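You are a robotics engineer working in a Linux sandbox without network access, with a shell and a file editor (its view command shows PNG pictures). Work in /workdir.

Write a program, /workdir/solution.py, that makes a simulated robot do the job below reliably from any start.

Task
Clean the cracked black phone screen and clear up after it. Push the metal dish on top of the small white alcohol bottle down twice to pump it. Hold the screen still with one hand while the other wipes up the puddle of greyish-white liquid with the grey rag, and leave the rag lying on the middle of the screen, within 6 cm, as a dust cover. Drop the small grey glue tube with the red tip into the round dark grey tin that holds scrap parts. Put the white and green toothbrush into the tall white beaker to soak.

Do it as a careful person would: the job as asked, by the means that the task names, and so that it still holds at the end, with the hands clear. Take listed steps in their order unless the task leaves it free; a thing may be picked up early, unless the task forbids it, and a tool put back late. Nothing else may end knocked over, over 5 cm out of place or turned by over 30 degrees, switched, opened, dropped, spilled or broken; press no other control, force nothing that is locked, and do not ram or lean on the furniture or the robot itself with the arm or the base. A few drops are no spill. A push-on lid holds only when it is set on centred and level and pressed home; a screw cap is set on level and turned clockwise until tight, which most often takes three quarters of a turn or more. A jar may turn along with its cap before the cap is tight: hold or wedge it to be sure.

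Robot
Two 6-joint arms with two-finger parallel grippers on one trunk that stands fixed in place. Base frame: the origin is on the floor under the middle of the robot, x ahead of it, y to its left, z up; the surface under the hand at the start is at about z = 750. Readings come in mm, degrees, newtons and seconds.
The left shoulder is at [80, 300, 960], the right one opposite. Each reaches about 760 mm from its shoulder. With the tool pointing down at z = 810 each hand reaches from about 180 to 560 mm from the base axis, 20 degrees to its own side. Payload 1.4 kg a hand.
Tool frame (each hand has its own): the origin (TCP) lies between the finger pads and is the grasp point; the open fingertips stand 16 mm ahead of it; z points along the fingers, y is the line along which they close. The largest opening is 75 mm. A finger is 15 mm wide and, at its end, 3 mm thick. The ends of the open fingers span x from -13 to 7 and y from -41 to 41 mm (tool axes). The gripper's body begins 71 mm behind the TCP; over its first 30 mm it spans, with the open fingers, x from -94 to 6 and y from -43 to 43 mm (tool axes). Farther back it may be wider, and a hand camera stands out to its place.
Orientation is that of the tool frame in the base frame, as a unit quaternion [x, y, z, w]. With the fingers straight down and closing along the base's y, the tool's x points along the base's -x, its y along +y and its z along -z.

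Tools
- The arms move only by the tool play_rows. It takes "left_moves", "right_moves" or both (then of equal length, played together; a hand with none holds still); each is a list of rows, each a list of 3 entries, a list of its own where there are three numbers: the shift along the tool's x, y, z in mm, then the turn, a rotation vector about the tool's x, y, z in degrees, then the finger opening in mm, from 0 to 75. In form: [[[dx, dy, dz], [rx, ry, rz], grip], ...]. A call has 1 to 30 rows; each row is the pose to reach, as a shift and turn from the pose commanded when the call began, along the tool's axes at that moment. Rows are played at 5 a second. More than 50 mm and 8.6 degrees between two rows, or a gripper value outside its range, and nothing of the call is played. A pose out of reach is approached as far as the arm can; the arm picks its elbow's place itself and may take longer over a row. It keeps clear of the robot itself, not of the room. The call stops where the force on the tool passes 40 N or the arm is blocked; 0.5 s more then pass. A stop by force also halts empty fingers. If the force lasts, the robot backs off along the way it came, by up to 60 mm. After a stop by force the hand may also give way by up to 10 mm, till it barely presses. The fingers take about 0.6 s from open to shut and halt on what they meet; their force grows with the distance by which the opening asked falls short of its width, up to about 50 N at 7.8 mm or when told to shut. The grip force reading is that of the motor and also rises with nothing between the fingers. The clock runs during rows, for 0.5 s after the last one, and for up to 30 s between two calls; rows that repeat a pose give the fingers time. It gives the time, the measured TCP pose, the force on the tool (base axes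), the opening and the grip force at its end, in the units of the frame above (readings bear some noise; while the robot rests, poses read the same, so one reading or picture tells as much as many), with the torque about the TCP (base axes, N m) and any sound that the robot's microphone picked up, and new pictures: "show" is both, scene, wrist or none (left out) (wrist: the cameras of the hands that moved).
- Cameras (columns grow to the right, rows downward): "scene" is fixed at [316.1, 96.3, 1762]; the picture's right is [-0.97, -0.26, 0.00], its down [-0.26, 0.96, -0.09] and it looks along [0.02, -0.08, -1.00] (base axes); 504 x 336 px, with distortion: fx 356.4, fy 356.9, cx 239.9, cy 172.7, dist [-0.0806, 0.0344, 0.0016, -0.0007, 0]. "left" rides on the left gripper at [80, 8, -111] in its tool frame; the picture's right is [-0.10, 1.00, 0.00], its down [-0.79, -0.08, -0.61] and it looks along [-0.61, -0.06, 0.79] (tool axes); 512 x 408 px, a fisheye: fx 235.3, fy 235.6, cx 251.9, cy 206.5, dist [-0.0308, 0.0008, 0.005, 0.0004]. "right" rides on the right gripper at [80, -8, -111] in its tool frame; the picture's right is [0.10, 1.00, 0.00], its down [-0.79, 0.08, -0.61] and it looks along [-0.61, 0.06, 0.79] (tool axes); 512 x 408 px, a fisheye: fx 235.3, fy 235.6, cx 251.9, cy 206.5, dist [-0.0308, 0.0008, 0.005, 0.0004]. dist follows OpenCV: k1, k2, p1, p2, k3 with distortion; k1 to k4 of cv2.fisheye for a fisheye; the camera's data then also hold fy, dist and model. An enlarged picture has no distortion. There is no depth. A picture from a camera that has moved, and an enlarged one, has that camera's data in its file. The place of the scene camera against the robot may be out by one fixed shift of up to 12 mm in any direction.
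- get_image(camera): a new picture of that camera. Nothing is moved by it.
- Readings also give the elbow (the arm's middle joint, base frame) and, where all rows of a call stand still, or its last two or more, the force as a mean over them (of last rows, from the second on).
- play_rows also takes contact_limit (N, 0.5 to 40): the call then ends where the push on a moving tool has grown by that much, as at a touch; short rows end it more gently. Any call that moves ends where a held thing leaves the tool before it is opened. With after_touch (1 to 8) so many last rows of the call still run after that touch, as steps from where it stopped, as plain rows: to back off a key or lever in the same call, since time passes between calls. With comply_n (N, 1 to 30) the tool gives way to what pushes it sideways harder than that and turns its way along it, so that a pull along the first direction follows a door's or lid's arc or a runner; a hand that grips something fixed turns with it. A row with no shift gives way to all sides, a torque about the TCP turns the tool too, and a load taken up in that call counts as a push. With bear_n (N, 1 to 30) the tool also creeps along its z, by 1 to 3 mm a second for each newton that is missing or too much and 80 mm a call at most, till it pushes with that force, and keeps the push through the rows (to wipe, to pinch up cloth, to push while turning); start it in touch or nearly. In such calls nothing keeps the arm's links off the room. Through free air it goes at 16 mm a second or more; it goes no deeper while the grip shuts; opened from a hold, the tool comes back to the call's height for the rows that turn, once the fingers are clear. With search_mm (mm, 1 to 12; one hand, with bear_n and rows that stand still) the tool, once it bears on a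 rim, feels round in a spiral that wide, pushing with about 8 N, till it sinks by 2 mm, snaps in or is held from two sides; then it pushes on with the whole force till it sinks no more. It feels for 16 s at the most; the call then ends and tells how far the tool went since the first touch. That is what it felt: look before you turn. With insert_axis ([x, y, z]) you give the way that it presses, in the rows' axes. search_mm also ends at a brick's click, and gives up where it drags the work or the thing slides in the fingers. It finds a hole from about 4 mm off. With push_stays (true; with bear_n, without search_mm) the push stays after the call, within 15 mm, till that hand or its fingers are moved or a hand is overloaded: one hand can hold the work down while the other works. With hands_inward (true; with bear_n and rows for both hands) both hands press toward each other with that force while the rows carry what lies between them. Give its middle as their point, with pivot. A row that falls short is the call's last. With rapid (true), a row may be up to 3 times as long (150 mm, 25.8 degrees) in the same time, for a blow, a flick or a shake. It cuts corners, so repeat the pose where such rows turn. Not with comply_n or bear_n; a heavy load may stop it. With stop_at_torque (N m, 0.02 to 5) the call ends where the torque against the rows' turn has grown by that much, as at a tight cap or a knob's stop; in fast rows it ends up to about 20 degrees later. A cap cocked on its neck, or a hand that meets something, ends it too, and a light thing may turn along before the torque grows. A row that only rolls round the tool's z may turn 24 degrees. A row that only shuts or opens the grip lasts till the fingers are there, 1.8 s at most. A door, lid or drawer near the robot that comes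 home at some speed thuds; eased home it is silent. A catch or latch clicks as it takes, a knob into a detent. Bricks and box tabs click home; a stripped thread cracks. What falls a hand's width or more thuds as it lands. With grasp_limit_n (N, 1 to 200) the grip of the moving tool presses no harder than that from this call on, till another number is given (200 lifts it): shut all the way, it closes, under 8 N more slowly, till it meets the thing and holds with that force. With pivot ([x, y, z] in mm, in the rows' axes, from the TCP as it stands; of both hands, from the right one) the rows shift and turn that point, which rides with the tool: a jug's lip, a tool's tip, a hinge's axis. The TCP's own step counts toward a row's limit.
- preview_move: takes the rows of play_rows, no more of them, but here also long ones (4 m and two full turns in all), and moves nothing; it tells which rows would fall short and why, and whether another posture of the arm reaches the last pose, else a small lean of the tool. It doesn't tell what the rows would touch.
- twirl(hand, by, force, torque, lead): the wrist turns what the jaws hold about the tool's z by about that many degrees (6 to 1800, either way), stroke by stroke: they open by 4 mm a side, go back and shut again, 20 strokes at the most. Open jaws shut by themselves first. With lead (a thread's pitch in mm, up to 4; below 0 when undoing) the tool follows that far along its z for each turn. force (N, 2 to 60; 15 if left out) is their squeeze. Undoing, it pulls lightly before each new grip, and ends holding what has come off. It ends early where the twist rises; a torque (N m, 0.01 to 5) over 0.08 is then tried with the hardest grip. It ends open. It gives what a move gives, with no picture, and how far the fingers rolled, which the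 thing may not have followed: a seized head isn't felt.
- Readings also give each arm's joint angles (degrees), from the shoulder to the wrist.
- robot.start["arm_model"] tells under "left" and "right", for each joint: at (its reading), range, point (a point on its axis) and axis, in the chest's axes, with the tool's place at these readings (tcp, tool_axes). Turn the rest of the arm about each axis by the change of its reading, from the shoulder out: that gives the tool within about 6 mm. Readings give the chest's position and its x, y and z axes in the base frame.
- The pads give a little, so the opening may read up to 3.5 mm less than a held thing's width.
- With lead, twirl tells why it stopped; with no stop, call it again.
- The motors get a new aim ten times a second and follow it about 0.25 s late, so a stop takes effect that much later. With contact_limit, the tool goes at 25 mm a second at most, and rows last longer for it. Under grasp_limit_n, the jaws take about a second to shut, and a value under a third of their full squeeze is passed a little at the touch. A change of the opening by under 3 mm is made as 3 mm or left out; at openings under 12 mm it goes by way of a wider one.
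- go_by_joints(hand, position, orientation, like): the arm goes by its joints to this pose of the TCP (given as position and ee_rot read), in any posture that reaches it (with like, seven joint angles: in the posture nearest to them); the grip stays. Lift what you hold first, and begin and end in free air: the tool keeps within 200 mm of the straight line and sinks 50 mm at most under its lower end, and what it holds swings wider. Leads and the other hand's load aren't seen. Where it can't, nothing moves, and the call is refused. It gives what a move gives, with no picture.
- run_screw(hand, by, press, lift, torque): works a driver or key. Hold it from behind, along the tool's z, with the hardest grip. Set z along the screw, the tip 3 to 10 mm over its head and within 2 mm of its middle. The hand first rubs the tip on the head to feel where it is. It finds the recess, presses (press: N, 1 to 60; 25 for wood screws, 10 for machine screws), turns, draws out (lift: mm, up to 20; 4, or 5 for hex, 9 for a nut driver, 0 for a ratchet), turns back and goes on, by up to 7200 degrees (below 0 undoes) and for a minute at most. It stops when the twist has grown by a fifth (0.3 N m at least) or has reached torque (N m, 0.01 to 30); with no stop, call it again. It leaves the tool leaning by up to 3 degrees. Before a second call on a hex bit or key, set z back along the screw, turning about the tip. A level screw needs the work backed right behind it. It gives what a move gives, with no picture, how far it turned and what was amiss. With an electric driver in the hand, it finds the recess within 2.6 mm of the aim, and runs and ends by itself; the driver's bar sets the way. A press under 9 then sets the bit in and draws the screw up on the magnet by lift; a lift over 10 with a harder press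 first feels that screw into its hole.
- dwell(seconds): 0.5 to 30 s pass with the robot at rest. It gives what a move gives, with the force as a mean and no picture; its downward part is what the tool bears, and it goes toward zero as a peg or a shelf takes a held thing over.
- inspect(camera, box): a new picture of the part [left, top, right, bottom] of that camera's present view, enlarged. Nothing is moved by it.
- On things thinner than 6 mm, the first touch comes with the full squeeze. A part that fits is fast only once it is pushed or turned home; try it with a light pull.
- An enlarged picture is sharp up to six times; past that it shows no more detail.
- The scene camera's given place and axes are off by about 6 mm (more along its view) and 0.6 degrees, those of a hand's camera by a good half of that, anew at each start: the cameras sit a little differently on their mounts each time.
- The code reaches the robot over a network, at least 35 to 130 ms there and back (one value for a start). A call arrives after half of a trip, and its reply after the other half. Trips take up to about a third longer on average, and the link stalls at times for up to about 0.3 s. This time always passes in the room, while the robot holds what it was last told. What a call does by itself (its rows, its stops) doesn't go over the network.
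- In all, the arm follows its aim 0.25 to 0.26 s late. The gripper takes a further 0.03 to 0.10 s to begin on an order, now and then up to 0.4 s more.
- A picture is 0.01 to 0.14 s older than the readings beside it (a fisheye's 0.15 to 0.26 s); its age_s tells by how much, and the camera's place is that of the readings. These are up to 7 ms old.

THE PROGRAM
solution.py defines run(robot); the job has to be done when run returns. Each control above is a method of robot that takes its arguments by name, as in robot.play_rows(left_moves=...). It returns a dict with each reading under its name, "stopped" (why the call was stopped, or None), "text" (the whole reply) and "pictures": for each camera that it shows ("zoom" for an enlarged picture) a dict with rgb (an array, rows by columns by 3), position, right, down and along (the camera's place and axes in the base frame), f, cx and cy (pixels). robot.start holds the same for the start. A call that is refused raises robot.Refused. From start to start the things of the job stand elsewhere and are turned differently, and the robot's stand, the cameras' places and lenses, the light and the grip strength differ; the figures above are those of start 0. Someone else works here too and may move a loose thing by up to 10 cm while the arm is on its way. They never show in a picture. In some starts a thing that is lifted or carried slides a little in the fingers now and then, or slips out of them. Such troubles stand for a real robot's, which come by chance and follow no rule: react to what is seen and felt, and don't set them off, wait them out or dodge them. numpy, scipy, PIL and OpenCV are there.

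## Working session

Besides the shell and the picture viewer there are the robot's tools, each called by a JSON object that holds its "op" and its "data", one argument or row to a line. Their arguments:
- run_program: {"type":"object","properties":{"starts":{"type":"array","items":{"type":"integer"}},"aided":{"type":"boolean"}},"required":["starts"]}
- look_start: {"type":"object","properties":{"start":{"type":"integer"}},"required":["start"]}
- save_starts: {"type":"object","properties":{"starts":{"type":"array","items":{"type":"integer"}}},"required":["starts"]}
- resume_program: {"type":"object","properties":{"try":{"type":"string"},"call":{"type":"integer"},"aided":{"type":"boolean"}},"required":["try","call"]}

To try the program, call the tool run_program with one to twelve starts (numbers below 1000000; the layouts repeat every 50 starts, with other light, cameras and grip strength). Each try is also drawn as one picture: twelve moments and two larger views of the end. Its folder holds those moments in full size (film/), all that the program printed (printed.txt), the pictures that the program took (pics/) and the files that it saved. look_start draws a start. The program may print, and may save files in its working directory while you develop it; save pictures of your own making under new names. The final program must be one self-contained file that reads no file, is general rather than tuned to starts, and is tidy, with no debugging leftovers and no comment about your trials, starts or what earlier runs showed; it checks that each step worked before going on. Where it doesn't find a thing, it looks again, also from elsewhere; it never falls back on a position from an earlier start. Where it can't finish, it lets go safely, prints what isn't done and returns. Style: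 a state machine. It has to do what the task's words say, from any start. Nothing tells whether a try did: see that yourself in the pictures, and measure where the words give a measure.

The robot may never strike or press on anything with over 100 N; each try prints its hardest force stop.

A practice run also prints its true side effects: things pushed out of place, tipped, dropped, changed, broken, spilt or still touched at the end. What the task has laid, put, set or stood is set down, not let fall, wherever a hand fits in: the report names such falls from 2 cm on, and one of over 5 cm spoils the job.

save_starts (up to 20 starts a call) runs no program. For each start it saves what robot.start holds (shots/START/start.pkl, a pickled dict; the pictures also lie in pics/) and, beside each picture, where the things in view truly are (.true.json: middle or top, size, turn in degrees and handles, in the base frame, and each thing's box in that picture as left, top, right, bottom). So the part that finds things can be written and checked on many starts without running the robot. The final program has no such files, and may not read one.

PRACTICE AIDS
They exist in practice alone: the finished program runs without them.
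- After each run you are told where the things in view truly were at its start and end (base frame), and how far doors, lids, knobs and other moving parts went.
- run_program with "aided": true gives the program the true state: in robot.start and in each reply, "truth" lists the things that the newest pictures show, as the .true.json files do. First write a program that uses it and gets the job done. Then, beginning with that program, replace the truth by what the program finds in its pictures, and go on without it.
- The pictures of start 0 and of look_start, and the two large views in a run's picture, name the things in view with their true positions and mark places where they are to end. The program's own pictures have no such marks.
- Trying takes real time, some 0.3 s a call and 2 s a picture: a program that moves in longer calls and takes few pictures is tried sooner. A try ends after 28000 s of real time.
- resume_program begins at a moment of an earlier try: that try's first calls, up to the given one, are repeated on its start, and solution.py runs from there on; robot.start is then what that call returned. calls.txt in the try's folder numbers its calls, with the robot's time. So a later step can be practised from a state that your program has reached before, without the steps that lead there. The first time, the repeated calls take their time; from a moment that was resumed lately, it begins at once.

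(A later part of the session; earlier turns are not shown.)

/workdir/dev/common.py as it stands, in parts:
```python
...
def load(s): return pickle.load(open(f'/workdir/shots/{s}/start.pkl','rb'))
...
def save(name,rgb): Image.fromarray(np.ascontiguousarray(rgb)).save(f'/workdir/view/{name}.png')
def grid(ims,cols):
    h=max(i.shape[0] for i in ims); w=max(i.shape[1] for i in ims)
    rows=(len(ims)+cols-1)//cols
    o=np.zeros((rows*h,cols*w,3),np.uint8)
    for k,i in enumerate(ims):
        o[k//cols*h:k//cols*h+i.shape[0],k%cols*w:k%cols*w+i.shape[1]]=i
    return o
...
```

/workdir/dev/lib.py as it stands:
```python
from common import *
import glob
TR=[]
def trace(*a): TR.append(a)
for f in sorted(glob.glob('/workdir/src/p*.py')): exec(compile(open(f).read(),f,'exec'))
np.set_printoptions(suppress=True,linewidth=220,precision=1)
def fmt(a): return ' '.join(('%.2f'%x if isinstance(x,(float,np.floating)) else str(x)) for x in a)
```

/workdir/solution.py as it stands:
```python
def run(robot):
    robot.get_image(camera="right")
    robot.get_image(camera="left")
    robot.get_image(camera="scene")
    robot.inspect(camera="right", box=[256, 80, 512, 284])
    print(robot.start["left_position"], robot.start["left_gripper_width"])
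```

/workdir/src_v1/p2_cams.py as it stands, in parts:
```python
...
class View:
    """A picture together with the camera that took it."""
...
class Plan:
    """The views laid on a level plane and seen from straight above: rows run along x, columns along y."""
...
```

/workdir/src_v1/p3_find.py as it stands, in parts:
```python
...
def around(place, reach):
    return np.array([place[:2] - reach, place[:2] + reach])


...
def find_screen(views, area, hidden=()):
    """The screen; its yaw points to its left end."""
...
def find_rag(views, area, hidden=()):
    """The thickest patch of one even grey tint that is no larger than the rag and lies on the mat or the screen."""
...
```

{"op": "resume_program", "data": {
  "try": "032_start46",
  "call": 136
}}

```text
start 46: the program ran to its end; ended at 300 s after 4 calls; force stops 0; side effects: screen is still touched; rag is still touched; picture: runs/034_start46/film.png
truly, at the start (base frame, mm): alcohol dish middle [625.0, 75.0, 843.0], slid to -0.0 (shut 0.0, open 7.0); grey cleaning rag middle [283.0, -149.0, 767.0], its own corners [[252.0, -135.0, 762.0], [267.0, -123.0, 756.0], [258.0, -134.0, 756.0], [260.0, -149.0, 755.0]], 30% lying open; cracked phone screen middle [297.0, -37.0, 754.0], turned -93.0 degrees; small glue tube middle [325.0, 143.0, 754.0], turned -167.0 degrees; scrap tin middle [350.0, 235.0, 768.0], turned -90.0 degrees; cleaning brush middle [408.0, -174.0, 761.0], turned 45.0 degrees; waste water beaker middle [515.0, 70.0, 811.0], turned -90.0 degrees; flux syringe middle [380.0, -267.0, 759.0], turned 26.0 degrees; cross precision screwdriver middle [387.0, -240.0, 759.0], turned 26.0 degrees; flux brush middle [402.0, -244.0, 756.0], turned 26.0 degrees; dead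 camera module middle [350.0, 252.0, 757.0], turned -90.0 degrees; steel probe middle [398.0, -224.0, 755.0], turned 18.0 degrees; dead camera module middle [358.0, 235.0, 757.0], turned -70.0 degrees; tweezer leaf middle [339.0, -229.0, 757.0], turned to -0.0 degrees (shut 0.0, open 3.0); nylon pry stick middle [402.0, -210.0, 754.0], turned 26.0 degrees; black tweezers middle [337.0, -232.0, 754.0], turned -132.0 degrees
truly, at the end (base frame, mm): alcohol dish middle [637.0, 70.0, 843.0], slid to -0.0 (shut 0.0, open 7.0); grey cleaning rag middle [329.0, -50.0, 781.0], its own corners [[289.0, -33.0, 772.0], [296.0, -38.0, 794.0], [344.0, -27.0, 766.0], [342.0, -32.0, 760.0]], 23% lying open; cracked phone screen middle [302.0, -39.0, 754.0], turned -95.0 degrees; small glue tube middle [325.0, 143.0, 754.0], turned -167.0 degrees; scrap tin middle [350.0, 235.0, 768.0], turned -90.0 degrees; cleaning brush middle [408.0, -174.0, 761.0], turned 45.0 degrees; waste water beaker middle [515.0, 70.0, 811.0], turned -90.0 degrees; silicone repair mat middle [397.0, -99.0, 753.0], turned -90.0 degrees; side key middle [399.0, 27.0, 754.0], turned -90.0 degrees; steel opening pick middle [425.0, -12.0, 753.0], turned -90.0 degrees; black tweezers middle [337.0, -232.0, 754.0], turned -132.0 degrees; speaker mesh strip middle [403.0, 31.0, 753.0], turned -90.0 degrees; tweezer leaf middle [340.0, -229.0, 757.0], turned to -0.0 degrees (shut 0.0, open 3.0); camera lens cover middle [440.0, 8.0, 755.0], turned -91.0 degrees; nylon pry stick middle [402.0, -210.0, 754.0], turned 26.0 degrees; plastic opening pick middle [447.0, 22.0, 754.0], turned -5.0 degrees
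truly, parts that move: alcohol dish slides from 0 (shut) to 7 (open) mm: -0 at the start, -0 to -0 on the way, -0 at the end; tweezer leaf turns from 0 (shut) to 3 (open) degrees: -0 at the start, -0 to -0 on the way, -0 at the end
[326.8, -42.7, 791.0] 7.4
```

```bash
cd /workdir/dev; cp ../final_v2.py ../solution.py; ls ../runs/033_start46/pics ../runs/034_start46/pics; python3 - <<'EOF'
from lib import *
ims=[]
for r in ('033','034'):
    fs=sorted(glob.glob(f'/workdir/runs/{r}_start46/pics/*.png'))
    for k in ('right','left','zoom'):
        f=[x for x in fs if x.endswith(k+'.png')][-1]
        ims.append(np.uint8(255*(cv2.resize(np.array(Image.open(f).convert('RGB')),(512,408))/255.)**0.7))
save('g1',grid(ims,3))
EOF
```

```text
../runs/033_start46/pics:
165_right.json
165_right.png
166_left.json
166_left.png
167_scene.json
167_scene.png
168_zoom.json
168_zoom.png

../runs/034_start46/pics:
168_right.json
168_right.png
169_left.json
169_left.png
170_scene.json
170_scene.png
171_zoom.json
171_zoom.png
```

View /workdir/view/g1.png

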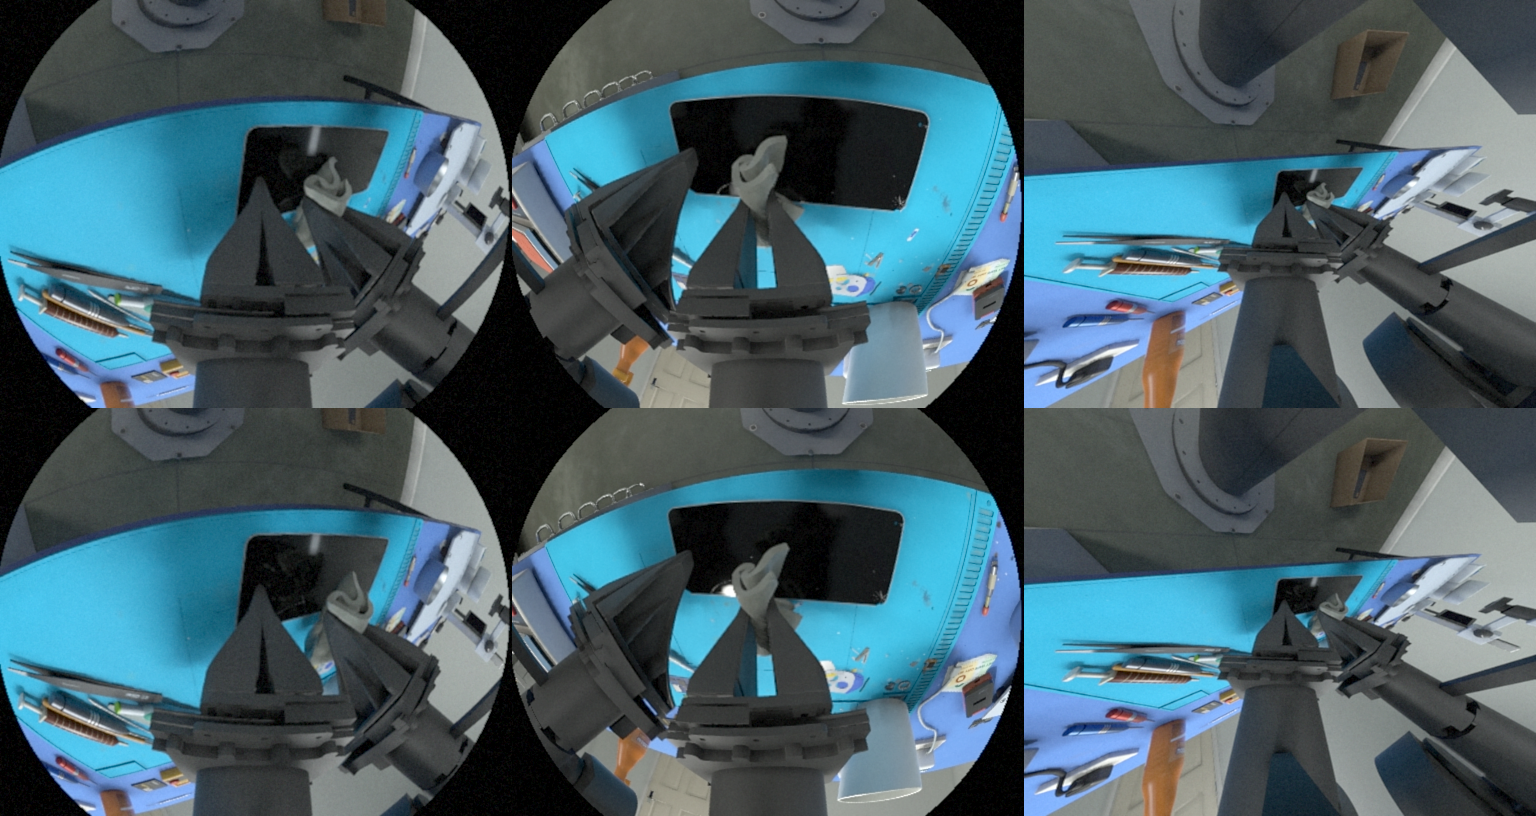

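```bash
cd /workdir; grep -n "def find_rag" -A32 src/p3_find.py; grep -n "Thing(" src/*.py; sed -n 1,200p dev/replay.py; grep -n "def blobs" -B2 -A25 src/p*.py
```

```text
184:def find_rag(views, area, hidden=()):
185-    """The thickest patch of one even grey tint that is no larger than the rag and lies on the mat or the screen."""
186-    plan = Plan(views, area, MAT_Z + 15, 1.0, hidden)
187-    grey = (cv2.GaussianBlur(plan.colours.pale, (0, 0), 1.0) > 0.5) & plan.seen
188-    with_folds = ndimage.binary_fill_holes(cv2.morphologyEx(np.uint8(grey), cv2.MORPH_CLOSE, np.ones((5, 5), np.uint8)))
189-    dot = cv2.getStructuringElement(cv2.MORPH_ELLIPSE, (13, 13))
190-    count, labels = cv2.connectedComponents(cv2.morphologyEx(np.uint8(with_folds), cv2.MORPH_OPEN, dot))
191-    tint = np.log(plan.rgb + 5.0) @ [[-0.5, 1], [1, 0], [-0.5, -1]]
192-    best, thickest = None, 11.0
193-    for label in range(1, count):
194-        patch = np.uint8(labels == label)
195-        depth = cv2.distanceTransform(patch, cv2.DIST_L2, 5)
196-        core, border = grey & (depth > 3), (cv2.dilate(patch, np.ones((25, 25), np.uint8)) > patch) & plan.seen
197-        on_mat = plan.colours.mat[border].sum() > 0.6 * plan.colours.ground[border].sum()
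198-        if 900 < patch.sum() < 14000 and depth.max() > thickest and on_mat and np.hypot(*tint[core].std(0)) < 0.04:
199-            points = plan.points[patch > 0]
200-            longest = np.linalg.eigh(np.cov(points[:, :2].T))[1][:, 1]
201-            best, thickest = Thing(points.mean(0), yaw_of(longest)), depth.max()
202-    return best
203-
204-
205-def wet_spots(looks, screen):
206-    """The places on the screen, in its own frame, that show greyish-white in every look that reaches them.
207-
208-    A lamp's glare lies elsewhere from each side, so it drops out."""
209-    wet, clean = False, False
210-    for views in looks:
211-        plan = Plan(views, around(screen.place, 100), SCREEN_Z, 1.0)
212-        inside = np.all(np.abs(screen.local(plan.points)) < SCREEN_HALF - 2.5, -1) & plan.seen
213-        inside &= ~ndimage.binary_dilation(opened(plan.colours.ground > 0.5, 3), iterations=4)
214-        pale = opened(inside & (plan.colours.pale > 0.5) & (plan.colours.light > 0.36), 2)
215-        wet, clean = wet | pale, clean | (inside & ~ndimage.binary_dilation(pale, iterations=2))
216-    return screen.local(plan.points[wet & ~clean])
src/p3_find.py:61:    return Thing(at_height(best.x, plan.z), best.x[2])
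src/p3_find.py:90:    return screen and Thing(screen.place, screen.yaw % 180)
src/p3_find.py:157:            return Thing(centre)
src/p3_find.py:169:            return Thing(centre)
src/p3_find.py:180:            return Thing(centre)
src/p3_find.py:201:            best, thickest = Thing(points.mean(0), yaw_of(longest)), depth.max()
src/p5_job.py:313:            ranked += [(merit[i], Thing(places[i], yaw)) for i in np.flatnonzero((free > 2) & (askew < 30))]
# usage: replay.py RUNDIR regex [stop]  -- runs the present code on logged replies till the calls differ
from lib import *
import sys,re,traceback
class Diverged(BaseException): pass
class Rb:
    class Refused(Exception): pass
    def __init__(s,L,stop): s.L=L; s.i=1; s.start=L[0][2]; s.stop=stop
    def __getattr__(s,n):
        def f(**k):
            if s.i>=min(len(s.L),s.stop): raise Diverged('end')
            m,a,o=s.L[s.i]
            if m!=n or a.get('camera')!=k.get('camera') or ('left_moves' in a)!=('left_moves' in k): raise Diverged(f'{s.i}: {n} vs {m}')
            s.i+=1; return o
        return f
def replay(d,pat,stop=9999):
    global trace
    rb=Rb(pickle.load(open(d+'/log.pkl','rb')),stop); out=[]
    import lib
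    lib.trace=lambda *a: out.append('%d '%rb.i+fmt(a))
    try: job=Job(rb); job.work()
    except Diverged as e: out.append(f'DIVERGED {e}')
    for l in out:
        if re.search(pat+'|DIVERGED',l): print(re.sub(r' +',' ',l.replace('np.float64','').replace('Thing(place=array','').replace(', size=(0.0, 0.0))',''))[:200])
    return job
if __name__=='__main__': replay(sys.argv[1],sys.argv[2],int(sys.argv[3]) if len(sys.argv)>3 else 9999)
src/p3_find.py-67-
src/p3_find.py-68-
src/p3_find.py:69:def blobs(plan, mask, least, most):
src/p3_find.py-70-    """The middles of the mask's patches whose area lies between these bounds."""
src/p3_find.py-71-    _, _, stats, middles = cv2.connectedComponentsWithStats((mask & plan.seen).astype(np.uint8))
src/p3_find.py-72-    areas = stats[1:, cv2.CC_STAT_AREA] * plan.step ** 2
src/p3_find.py-73-    return plan.place(middles[1:][(areas > least) & (areas < most)][:, ::-1])
src/p3_find.py-74-
src/p3_find.py-75-
src/p3_find.py-76-def thick_spots(plan, mask, least, most):
src/p3_find.py-77-    """Places that lie deepest inside the mask, between these distances from its edge."""
src/p3_find.py-78-    depth = cv2.distanceTransform((mask & plan.seen).astype(np.uint8), cv2.DIST_L2, 5) * plan.step
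src/p3_find.py-79-    ridge = (depth >= ndimage.maximum_filter(depth, 5)) & (depth > least) & (depth < most)
src/p3_find.py-80-    return blobs(plan, ridge, 0, np.inf)
src/p3_find.py-81-
src/p3_find.py-82-
src/p3_find.py-83-def find_screen(views, area, hidden=()):
src/p3_find.py-84-    """The screen; its yaw points to its left end."""
src/p3_find.py-85-    plan = Plan(views, area, SCREEN_Z, 1.0, hidden)
src/p3_find.py-86-    solid = cv2.blur(plan.colours.other, (41, 41)) > 0.9
src/p3_find.py-87-    rough = (solid & (cv2.blur(plan.colours.mat, (121, 121)) > 0.12) & (cv2.blur(plan.colours.dark, (81, 81)) > 0.12))
src/p3_find.py-88-    starts = [(x, y, yaw) for x, y, _ in plan.points[::7, ::7][rough[::7, ::7]] for yaw in range(0, 180, 10)]
src/p3_find.py-89-    screen = find_pattern(plan, SCREEN_PATTERN, starts, 0.6)
src/p3_find.py-90-    return screen and Thing(screen.place, screen.yaw % 180)
src/p3_find.py-91-
src/p3_find.py-92-
src/p3_find.py-93-def screen_scale(views, screen):
src/p3_find.py-94-    """How much too large the screen shows in these views, measured between the thin bright rims at its ends."""
```

```bash
cd /workdir; cat runs/032_start44/printed.txt; awk '{printf "%s:%s:%s ", $1,$2,substr($4,1,3)}' runs/032_start44/calls.txt | fold -w 220 | head -40; ls runs/032_start44/pics | grep png | grep -v zoom | tr '\n' ' '
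```

```text
The job is done.
1:3.3:pla 2:6.5:pla 3:6.7:get 4:6.8:ins 5:6.9:ins 6:7.0:ins 7:7.2:ins 8:7.3:ins 9:7.4:ins 10:7.5:ins 11:7.7:ins 12:7.8:ins 13:7.9:ins 14:8.0:ins 15:8.2:ins 16:29.1:pla 17:29.2:get 18:31.6:pla 19:31.7:get 20:33.9:pla 21:3
6.0:pla 22:37.4:pla 23:39.2:pla 24:40.8:pla 25:43.5:pla 26:44.9:pla 27:46.7:pla 28:51.0:pla 29:51.1:get 30:53.3:pla 31:53.4:get 32:56.1:pla 33:58.5:pla 34:61.0:pla 35:63.0:pla 36:64.6:pla 37:69.3:pla 38:71.1:pla 39:71.2:
get 40:73.9:pla 41:74.0:get 42:76.5:pla 43:78.3:pla 44:78.4:get 45:80.1:pla 46:82.1:pla 47:83.9:pla 48:85.3:pla 49:91.6:pla 50:93.3:pla 51:94.7:pla 52:96.5:pla 53:97.9:pla 54:104.2:pla 55:105.8:pla 56:107.1:pla 57:108.9:
pla 58:110.3:pla 59:116.6:pla 60:118.2:pla 61:119.4:pla 62:121.3:pla 63:122.7:pla 64:129.0:pla 65:130.6:pla 66:133.0:pla 67:134.7:pla 68:136.1:pla 69:142.3:pla 70:144.0:pla 71:145.4:pla 72:147.2:pla 73:148.6:pla 74:154.9
:pla 75:156.6:pla 76:157.8:pla 77:159.6:pla 78:161.0:pla 79:167.3:pla 80:168.9:pla 81:170.1:pla 82:171.9:pla 83:173.4:pla 84:179.6:pla 85:181.3:pla 86:184.3:pla 87:184.4:get 88:184.8:get 89:188.1:pla 90:190.2:pla 91:192.
0:pla 92:194.2:pla 93:199.7:pla 94:201.1:pla 95:203.1:pla 96:209.0:pla 97:209.1:get 98:209.2:ins 99:209.3:ins 100:209.5:ins 101:209.6:ins 102:209.7:ins 103:209.8:ins 104:209.9:ins 105:210.1:ins 106:210.2:ins 107:210.3:in
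s 108:210.4:ins 109:210.6:ins 110:217.3:pla 111:219.1:pla 112:219.2:get 113:221.5:pla 114:221.6:get 115:223.6:pla 116:227.6:pla 117:227.7:get 118:232.0:pla 119:232.2:get 120:234.5:pla 121:234.7:get 122:236.6:pla 123:239.
9:pla 124:240.0:get 125:243.8:pla 126:243.9:get 127:246.1:pla 128:246.2:get 129:248.6:pla 130:255.2:pla 131:257.2:pla 132:257.4:get 133:257.5:ins 134:257.6:ins 135:257.7:ins 136:257.9:ins 137:258.2:ins 138:258.4:ins 139:
258.5:ins 140:258.6:ins 141:258.7:ins 142:258.9:ins 143:259.0:ins 144:259.1:ins 145:266.8:pla 146:269.0:pla 147:269.1:get 148:271.6:pla 149:271.7:get 150:273.7:pla 151:276.9:pla 152:277.0:get 153:280.9:pla 154:281.0:get 
155:283.2:pla 156:283.3:get 157:285.4:pla 158:288.8:pla 159:288.9:get 160:292.9:pla 161:293.0:get 162:295.4:pla 163:295.5:get 164:297.9:pla 165:304.6:pla 166:306.6:pla 167:306.7:get 168:306.8:ins 169:306.9:ins 170:307.1:
ins 171:307.2:ins 172:307.3:ins 173:307.4:ins 174:307.6:ins 175:307.7:ins 176:307.8:ins 177:307.9:ins 178:308.1:ins 179:308.2:ins 180:315.9:pla 181:317.9:pla 182:318.1:get 183:320.5:pla 184:320.6:get 185:322.6:pla 186:32
5.8:pla 187:325.9:get 188:329.5:pla 189:329.6:get 190:332.1:pla 191:332.2:get 192:334.2:pla 193:337.8:pla 194:337.9:get 195:341.8:pla 196:341.9:get 197:344.4:pla 198:344.5:get 199:346.8:pla 200:353.5:pla 201:355.5:pla 20
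2:355.6:get 203:355.7:ins 204:355.9:ins 205:356.0:ins 206:356.1:ins 207:356.2:ins 208:356.3:ins 209:356.4:ins 210:356.6:ins 211:356.7:ins 212:356.8:ins 213:356.9:ins 214:357.1:ins 215:364.7:pla 216:366.8:pla 217:366.9:ge
t 218:369.4:pla 219:369.5:get 220:371.5:pla 221:374.7:pla 222:374.8:get 223:378.7:pla 224:378.8:get 225:381.4:pla 226:381.5:get 227:383.5:pla 228:386.9:pla 229:387.0:get 230:390.9:pla 231:391.0:get 232:393.3:pla 233:393.
4:get 234:396.4:pla 235:397.6:pla 236:400.4:pla 237:402.8:pla 238:404.3:pla 239:408.1:pla 240:409.4:pla 241:413.4:pla 242:413.5:get 243:416.1:pla 244:416.2:get 245:418.5:pla 246:420.7:pla 247:420.8:get 248:422.4:pla 249:
425.3:pla 250:427.1:pla 251:428.5:pla 252:434.8:pla 253:436.4:pla 254:437.8:pla 255:439.7:pla 256:441.1:pla 257:447.4:pla 258:449.0:pla 259:450.4:pla 260:452.2:pla 261:453.6:pla 262:459.9:pla 263:461.6:pla 264:463.0:pla 
265:464.8:pla 266:466.2:pla 267:472.5:pla 268:474.2:pla 269:475.6:pla 270:477.5:pla 271:479.1:pla 272:481.3:pla 273:488.0:pla 274:488.8:pla 275:490.2:pla 276:492.2:pla 277:496.3:pla 278:496.4:get 279:496.5:ins 280:496.6:
ins 281:496.8:ins 282:496.9:ins 283:497.0:ins 284:497.1:ins 285:497.2:ins 286:497.4:ins 287:497.5:ins 288:497.6:ins 289:497.7:ins 290:497.9:ins 291:498.0:get 292:498.1:ins 293:498.3:ins 294:498.4:ins 295:498.5:ins 296:49
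8.6:ins 297:498.8:ins 298:498.9:ins 299:499.0:ins 300:499.1:ins 301:499.2:ins 302:499.4:ins 303:499.5:ins 304:504.4:pla 305:504.6:get 306:507.1:pla 307:507.2:get 308:509.2:pla 309:511.1:pla 310:514.3:pla 311:516.7:pla 31
2:518.1:pla 313:520.6:pla 314:520.7:get 315:523.2:pla 316:523.3:get 317:525.2:pla 318:527.2:pla 319:528.8:pla 320:531.3:pla 321:531.4:get 322:535.9:pla 323:536.0:get 324:536.1:ins 325:536.2:ins 326:536.4:ins 327:536.5:in
s 328:536.6:ins 329:536.7:ins 330:536.9:ins 331:537.0:ins 332:537.1:ins 333:537.2:ins 334:537.3:ins 335:537.5:ins 336:543.2:pla 337:543.3:get 338:545.9:pla 339:546.0:get 340:548.2:pla 341:549.5:pla 342:550.7:pla 343:552.
7:pla 344:555.3:pla 345:557.7:pla 346:564.5:pla 347:566.8:pla 348:566.9:get 349:569.6:pla 350:571.4:pla 351:573.0:pla 352:574.8:pla 353:581.5:pla 354:586.1:pla 355:586.2:get 356:588.6:pla 357:588.8:get 358:590.9:pla 359:
592.1:pla 360:593.9:pla 361:596.5:pla 362:599.0:pla 363:601.4:pla 364:607.4:pla 365:607.5:get 366:609.2:pla 367:609.4:get 368:612.5:pla 369:615.0:pla 370:616.8:pla 371:618.2:pla 372:620.8:pla 373:625.9:pla 374:626.0:get 
375:626.1:ins 376:626.2:ins 377:626.4:ins 378:626.5:ins 379:626.6:ins 380:626.7:ins 381:626.9:ins 382:627.0:ins 383:627.1:ins 384:627.2:ins 385:627.4:ins 386:627.5:ins 387:627.6:get 388:627.8:ins 389:627.9:ins 390:628.0:
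ins 391:628.1:ins 392:628.2:ins 393:628.4:ins 394:628.5:ins 395:628.6:ins 396:628.7:ins 397:628.9:ins 398:629.0:ins 399:629.1:ins 000_left.png 000_right.png 000_scene.png 004_scene.png 019_left.png 021_left.png 034_right.png 036_right.png 047_left.png 049_left.png 053_left.png 108_left.png 109_right.png 120_scene.png 135_left.png 138_left.png 141_left.png 143_left.png 146_left.png 149_left.png 151_left.png 153_left.png 158_scene.png 173_left.png 176_left.png 179_left.png 181_left.png 183_left.png 187_left.png 189_left.png 191_left.png 196_scene.png 211_left.png 213_left.png 217_left.png 219_left.png 221_left.png 224_left.png 226_left.png 229_left.png 233_scene.png 248_left.png 250_left.png 254_left.png 256_left.png 258_left.png 261_left.png 263_left.png 265_left.png 275_right.png 277_right.png 281_right.png 315_scene.png 328_scene.png 342_left.png 344_left.png 351_left.png 353_left.png 359_left.png 361_scene.png 375_right.png 377_right.png 387_right.png 394_right.png 396_right.png 405_right.png 407_right.png 414_scene.png 427_scene.png 
```

View /workdir/runs/032_start44/film.png

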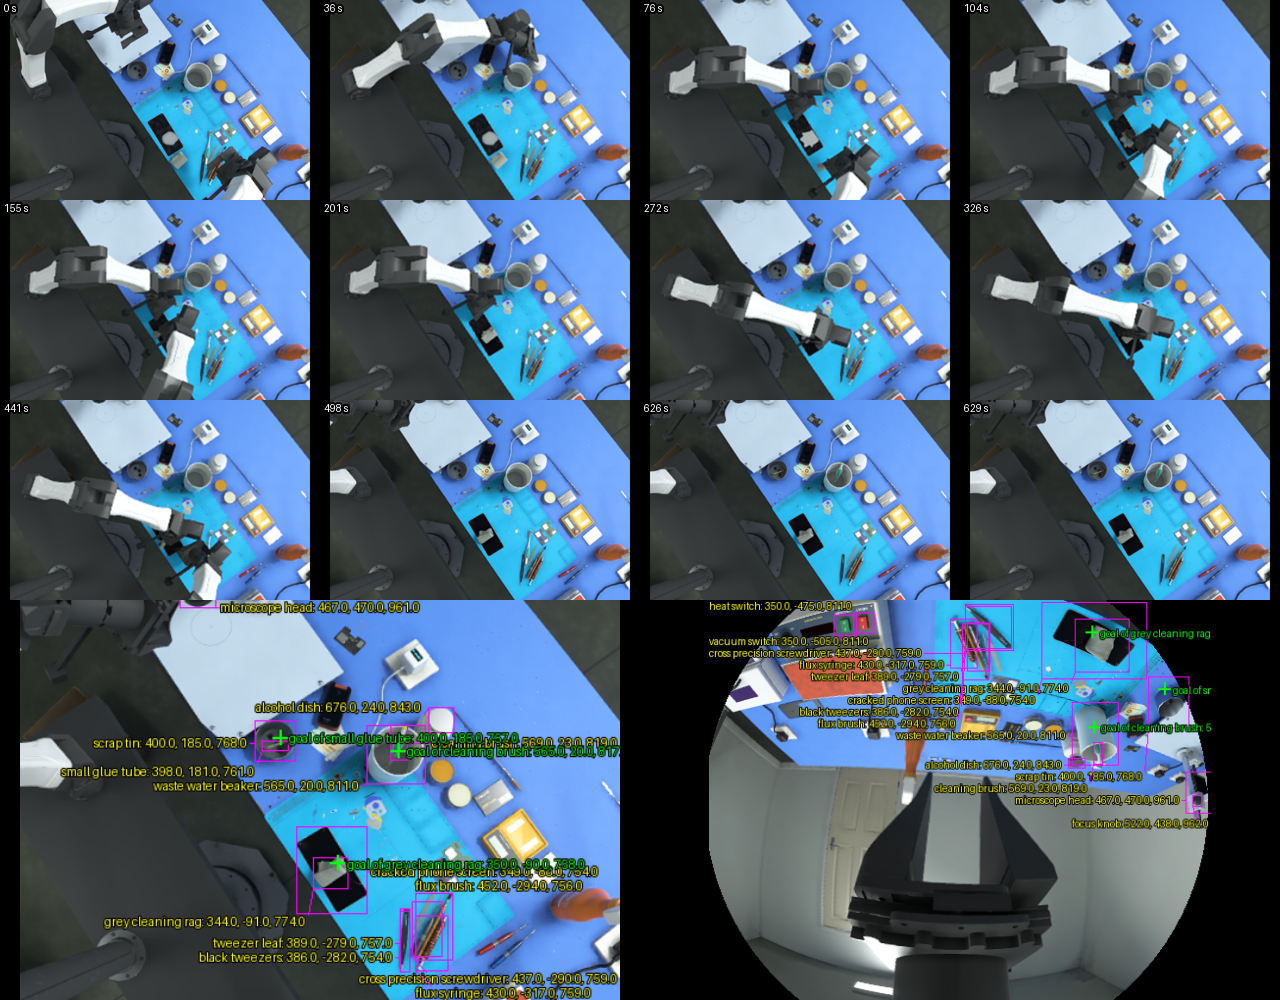

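```bash
cd /workdir/dev; python3 - <<'EOF'
from lib import *
import lib
lib.trace=lambda *a:None
def pic(f):
    d=json.load(open(f[:-4]+'.json')); d['rgb']=np.array(Image.open(f).convert('RGB')); return View(d)
d='/workdir/runs/032_start44/pics/'
ims=[]
for n in ['135','138','141','143','146','149','151','153','248','250','254','256','258','261','263','265']:
    v=pic(d+n+'_left.png')
    area=around(np.array([349,-88,0.]),100)
    r=find_rag([v],area); s=find_screen([v],around(np.array([349,-88,0.]),130))
    plan=Plan([v],area,MAT_Z+15,1.0)
    grey = (cv2.GaussianBlur(plan.colours.pale, (0, 0), 1.0) > 0.5) & plan.seen
    print(n,v.position,r and (r.place,round(r.yaw)),s and s.place)
    a=np.uint8(plan.rgb)[::-1,::-1].copy(); b=np.repeat(np.uint8(grey*255)[::-1,::-1,None],3,2)
    cv2.putText(a,n,(2,14),0,.5,(255,255,0),1); ims+= [a,b]
save('g1',grid(ims,8))
EOF
grep -n "class Colours" -A45 ../src/p2_cams.py ../src/p3_find.py | cut -d- -f3- | head -70
```

```text
135 [ 258.8 -103.8  952.7] (array([ 362.8, -100.6,  768. ]), -177) [348.3 -93.  755. ]
138 [ 262.  -104.6  917.7] (array([ 367., -114.,  768.]), 77) [350.2 -90.3 755. ]
141 [ 314.9 -176.8  966.6] (array([359. , -94.8, 768. ]), -169) [349.3 -91.3 755. ]
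143 [ 261.4 -107.6  958.2] (array([ 363.2, -100.8,  768. ]), -174) [348.2 -93.2 755. ]
146 [ 262.6 -108.7  918.3] (array([ 365.8, -114. ,  768. ]), 81) [348.3 -91.4 755. ]
149 [ 306.  -168.6  970.5] (array([360.1, -96. , 768. ]), -169) [349.4 -92.2 755. ]
151 [ 261.9 -108.   953.5] (array([ 363.9, -100.7,  768. ]), -175) [348.8 -93.3 755. ]
153 [ 264.8 -109.6  920.3] (array([ 366.8, -112.4,  768. ]), 85) [349.4 -90.8 755. ]
248 [ 257.5 -105.9  955. ] (array([ 363. , -100.8,  768. ]), -175) [348.  -93.1 755. ]
250 [ 263.7 -104.6  916.4] (array([ 367. , -113.7,  768. ]), 78) [350.2 -90.1 755. ]
254 [ 303.3 -163.6  968.9] (array([360.3, -95.7, 768. ]), -169) [349.2 -91.4 755. ]
256 [ 262.1 -107.6  957.3] (array([ 363.2, -100.6,  768. ]), -175) [348.4 -93.1 755. ]
258 [ 265.  -111.3  916.1] (array([ 367.3, -114.8,  768. ]), 82) [349.6 -92.9 755. ]
261 [ 305.2 -167.6  967.2] (array([360. , -95.3, 768. ]), -168) [349.2 -91.3 755. ]
263 [ 263.2 -109.7  953.2] (array([ 363.5, -100.9,  768. ]), -174) [348.2 -93.4 755. ]
265 [ 263.7 -110.9  921.7] (array([ 365.6, -100.8,  768. ]), -175) [348.1 -91.8 755. ]
../src/p2_cams.py:58:class Colours:
    """How much each pixel belongs to the colours that matter on this bench (0 to 1)."""

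    def __init__(self, rgb, seen):
        hue, colour, light = np.moveaxis(cv2.cvtColor(rgb.astype(np.float32) / 255, cv2.COLOR_RGB2HSV), -1, 0)
        bluish = ramp(hue, 180, 188) * ramp(hue, 240, 232) * ramp(colour, 0.33, 0.48)
        lit = light[seen & (bluish > 0.9) & (light > 0.2)]
        self.light = light = light / (np.percentile(lit, 70) if lit.size > 50 else 0.8)
        self.ground = bluish * ramp(light, 0.2, 0.32)
        self.mat = self.ground * ramp(hue, 210, 205)
        self.dark = ramp(light, 0.42, 0.26)
        self.pale = ramp(colour, 0.42, 0.28) * ramp(light, 0.22, 0.36)
        self.green = ramp(hue, 125, 140) * ramp(hue, 184, 174) * ramp(colour, 0.22, 0.36) * ramp(light, 0.2, 0.35)
        self.red = ramp(np.abs((hue + 178) % 360 - 180), 25, 16) * ramp(colour, 0.3, 0.5) * ramp(light, 0.12, 0.24)
        self.other = 1 - self.ground
        self.brush = np.maximum(ramp(colour, 0.55, 0.38) * ramp(light, 0.35, 0.55), self.green)


class Plan:
    """The views laid on a level plane and seen from straight above: rows run along x, columns along y."""

    def __init__(self, views, area, z, step, hidden=()):
        self.eye, self.area, self.z, self.step = views[0], np.asarray(area, float), z, step
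        x, y = np.meshgrid(np.arange(*self.area[:, 0], step), np.arange(*self.area[:, 1], step), indexing="ij")
        self.points = np.stack([x, y, np.full_like(x, z)], -1)
        self.rgb = np.zeros(x.shape + (3,), np.uint8)
        self.seen = np.zeros(x.shape, bool)
        for view in views:
            rgb, seen = view.sample(self.points)
            self.rgb[seen] = rgb[seen]
            self.seen |= seen
        sight = self.eye.position - self.points
        self.seen &= sight[..., 2] > 0.3 * np.linalg.norm(sight, axis=-1)
        for corners in hidden:
            self.seen &= ~self.behind(corners)
        self.colours = Colours(self.rgb, self.seen)

    def place(self, cells):
        cells = np.asarray(cells, float)
        return np.concatenate([self.area[0] + cells * self.step, np.full(cells.shape[:-1] + (1,), self.z)], -1)

    def cell(self, points):
        """Row and column at which these points show, whatever their height."""
        return (self.eye.onto(points, self.z)[..., :2] - self.area[0]) / self.step

    def read(self, image, points):
```

View /workdir/view/g1.png

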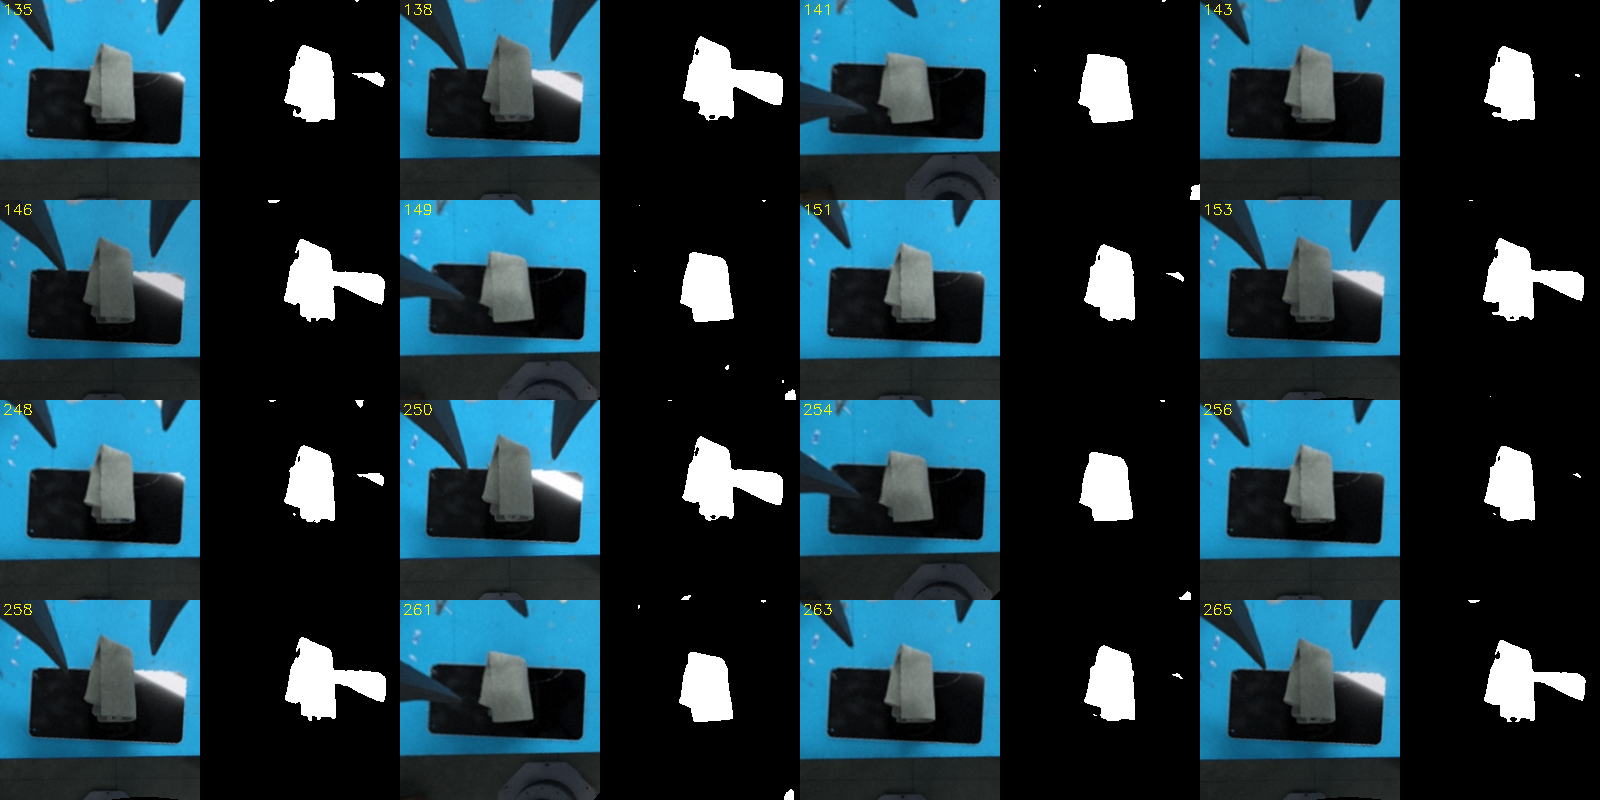

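```bash
cd /workdir; grep -n "class Room" -A32 src/p3_find.py; grep -n "SIZES" src/*.py; sed -n 1,57p src/p2_cams.py; sed -n 276,330p src/p5_job.py
```

```text
228:class Room(Plan):
229-    """A plan of the bench that tells where there is room round the brush. Whatever is wide is taken to be tall."""
230-
231-    def __init__(self, views, brush, screen):
232-        super().__init__(views, BENCH, MAT_Z, 1.0)
233-        taken = (self.colours.ground < 0.5) & ~self.behind(brush.corners(BRUSH_HALF + 3, 11, [MAT_Z, MAT_Z + 15]))
234-        taken = opened(taken, 3) | ~self.seen
235-        bulk = taken & (self.points[..., 0] > self.front() + 10)
236-        if screen:
237-            bulk &= ~self.behind(screen.corners(*SCREEN_HALF + 20, [SCREEN_Z]))
238-        self.to_anything, self.to_bulk = (cv2.distanceTransform(np.uint8(~mask), cv2.DIST_L2, 5)
239-                                          for mask in (taken, opened(bulk, 45)))
240-
241-    def distance(self, image, points):
242-        return ndimage.map_coordinates(image, np.moveaxis(points[..., :2] - self.area[0], -1, 0), order=1)
243-
244-    def free(self, points):
245-        """How far these places are from anything that lies on the bench."""
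246-        return self.distance(self.to_anything, points)
247-
248-    def clearance(self, points):
249-        """The least gap between the low ones of these points and anything tall."""
250-        return self.distance(self.to_bulk, points[points[:, 2] < TABLE_Z + 110]).min()
251-
252-
253-FINDERS = {"screen": find_screen, "beaker": find_beaker, "dish": find_dish, "tin": find_tin, "tube": find_tube,
254-           "brush": find_brush, "rag": find_rag}
255-SIZES = {"screen": 90, "beaker": 60, "dish": 75, "tin": 50, "tube": 35, "brush": 75, "rag": 45}  # round their middles
256-
257-
src/p3_find.py:255:SIZES = {"screen": 90, "beaker": 60, "dish": 75, "tin": 50, "tube": 35, "brush": 75, "rag": 45}  # round their middles
src/p5_job.py:70:        return (self.spot(name, views, around(place, SIZES[name] + 25))
src/p5_job.py:71:                or self.spot(name, views, around(place, SIZES[name] + 125)))
# ----------------------------------------------------------------------------------------- cameras

class View:
    """A picture together with the camera that took it."""

    def __init__(self, picture):
        self.rgb = np.ascontiguousarray(picture["rgb"])
        self.position = np.array(picture["position"], float)
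        axes = np.array([picture["right"], picture["down"], picture["along"]], float).T
        self.axes = Rotation.from_matrix(axes).as_matrix()
        self.focal = np.array([picture["f"], picture.get("fy", picture["f"])], float)
        self.centre = np.array([picture["cx"], picture["cy"]], float)
        self.model, self.dist = picture.get("model"), picture.get("dist")
        self.usable = np.ones(self.rgb.shape[:2], np.uint8)

    def through_lens(self, x, y, z):
        k = self.dist
        if self.model == "fisheye":
            r = np.hypot(x, y) + 1e-9
            angle = np.arctan2(r, z)
            s = angle * angle
            gain = angle * (1 + s * (k[0] + s * (k[1] + s * (k[2] + s * k[3])))) / r
            return x * gain, y * gain
        u, v = x / np.maximum(z, 1e-3), y / np.maximum(z, 1e-3)
        if self.model is None:
            return u, v
        s = np.minimum(u * u + v * v, 2.0)
        gain = 1 + s * (k[0] + s * (k[1] + s * k[4]))
        return (u * gain + 2 * k[2] * u * v + k[3] * (s + 2 * u * u),
                v * gain + 2 * k[3] * u * v + k[2] * (s + 2 * v * v))

    def project(self, points):
        x, y, z = np.moveaxis((np.asarray(points, float) - self.position) @ self.axes, -1, 0)
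        return np.clip(np.stack(self.through_lens(x, y, z), -1) * self.focal + self.centre, -3000, 3000)

    def onto(self, points, z):
        """Where the lines of sight through these points meet the level z."""
        ray = np.asarray(points, float) - self.position
        return self.position + ray * ((z - self.position[2]) / np.minimum(ray[..., 2], -1e-3))[..., None]

    def sample(self, points):
        """Colours at a grid of points, and which of the points are in sight."""
        pixels = self.project(points).astype(np.float32)
        rgb = cv2.remap(self.rgb, pixels, None, cv2.INTER_LINEAR, borderMode=cv2.BORDER_REPLICATE)
        return rgb, cv2.remap(self.usable, pixels, None, cv2.INTER_NEAREST) > 0

    def hide(self, corners, border=0):
        """Marks whatever lies behind the convex body with these corners as out of sight."""
        hull = cv2.convexHull(self.project(corners).astype(np.int32))
        cv2.fillConvexPoly(self.usable, hull, 0)
        cv2.polylines(self.usable, [hull], True, 0, 2 * border + 1)


def ramp(value, low, high):
    return np.clip((value - low) / (high - low), 0, 1)


            if gap > 5:
                facing = -axes[:, 0] @ heading(arm.bearing(tin.place))
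                options.append((min(gap, 25) + 5 * facing, reach))
        return self.best(arm, tin, options, 80)

    def brush_reaches(self, brush, room, head_first):
        """Reaches for the brush with their merits. Only with its head toward the hand's camera, and the fingers
        slanting toward that head, can the wrist stand it on its head in the beaker."""
        if head_first:
            reaches = [(-0.3 * abs(along + 34) - 0.5 * abs(tilt + 20), pinch(along, MAT_Z + 1, 180, tilt, 36))
                       for along in (-40, -34, -28) for tilt in (-20, -12)]
        else:
            grips = itertools.product((-52, -20, -12, -6, 0, 26, 52), (0, 180), (0, 12, 24, 36), (-14, 0, 14))
            reaches = [(-0.008 * (along + 12) ** 2 - 0.005 * tilt ** 2 - abs(lean),
                        pinch(along, MAT_Z + 2.5, flip, tilt, 32, lean)) for along, flip, tilt, lean in grips]
        options = []
        for merit, reach in reaches:
            fingers = [brush.point(reach.offset[0] + a, b) for a in (-6, 6) for b in (-19, -14, 14, 19)]
            free, gap = room.free(np.array(fingers)).min(), room.clearance(reach.points(brush))
            if clearance(reach.points(brush), self.obstacles()) > 6 and (free > 2 and gap > 40 or not head_first):
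                options.append((merit + min(free, 6) + 0.3 * min(gap, 40), reach))
        return options

    def plan_brush(self, brush, room):
        return (self.best(self.right, brush, self.brush_reaches(brush, room, True), 75)
                or self.best(self.right, brush, self.brush_reaches(brush, room, False), 75))

    def plan_turn(self, brush, reach, room):
        """A free place where the brush can be laid down from this grip and taken again head first."""
        arm = self.right
        places = box_points(np.arange(-160, 161, 8), np.arange(-160, 241, 8), [0]) + brush.place
        ranked = []
        for yaw in range(0, 360, 6):
            line = places[:, None] + np.linspace(-BRUSH_HALF, BRUSH_HALF, 15)[:, None] * heading(yaw)
            free = (room.free(line) - np.interp(range(15), [0, 2, 7, 9], [10, 21, 21, 8])).min(1)
            askew = np.abs(np.abs((yaw - yaw_of((places - arm.kinematics.pivots[0]).T) + 180) % 360 - 180) - 90)
            merit = np.minimum(free, 14) - 0.02 * apart(places, brush.place) - 0.1 * askew
            ranked += [(merit[i], Thing(places[i], yaw)) for i in np.flatnonzero((free > 2) & (askew < 30))]
        again = pinch(-34, MAT_Z, 180, -20, 36)
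        roomy = (laid for _, laid in sorted(ranked, key=lambda entry: -entry[0])
                 if min(room.clearance(each.points(laid)) for each in (reach, again)) > 55)
        for laid in itertools.islice(roomy, 150):
            if (clearance(reach.points(laid), self.obstacles()) > 10
                    and arm.reaches(*reach.pose(laid)) and arm.reaches(*reach.pose(laid, 50))
                    and self.best(arm, laid, self.brush_reaches(laid, room, True), 75)):
                trace("lay at", laid, len(ranked))
                return laid
        raise Trouble("there is no free place to turn the brush on")

    def plan_soak(self, beaker):
        """The held brush stands steeply on its head in the beaker, leaning away from the hand."""
        arm, options = self.right, []
        tail, head = arm.load[:4].mean(0), arm.load[4:].mean(0)
        wall = beaker.place, BEAKER_RADIUS - 1, BEAKER_TOP
        for swing, tilt in itertools.product(range(-30, 31, 10), range(40, 76, 4)):
```

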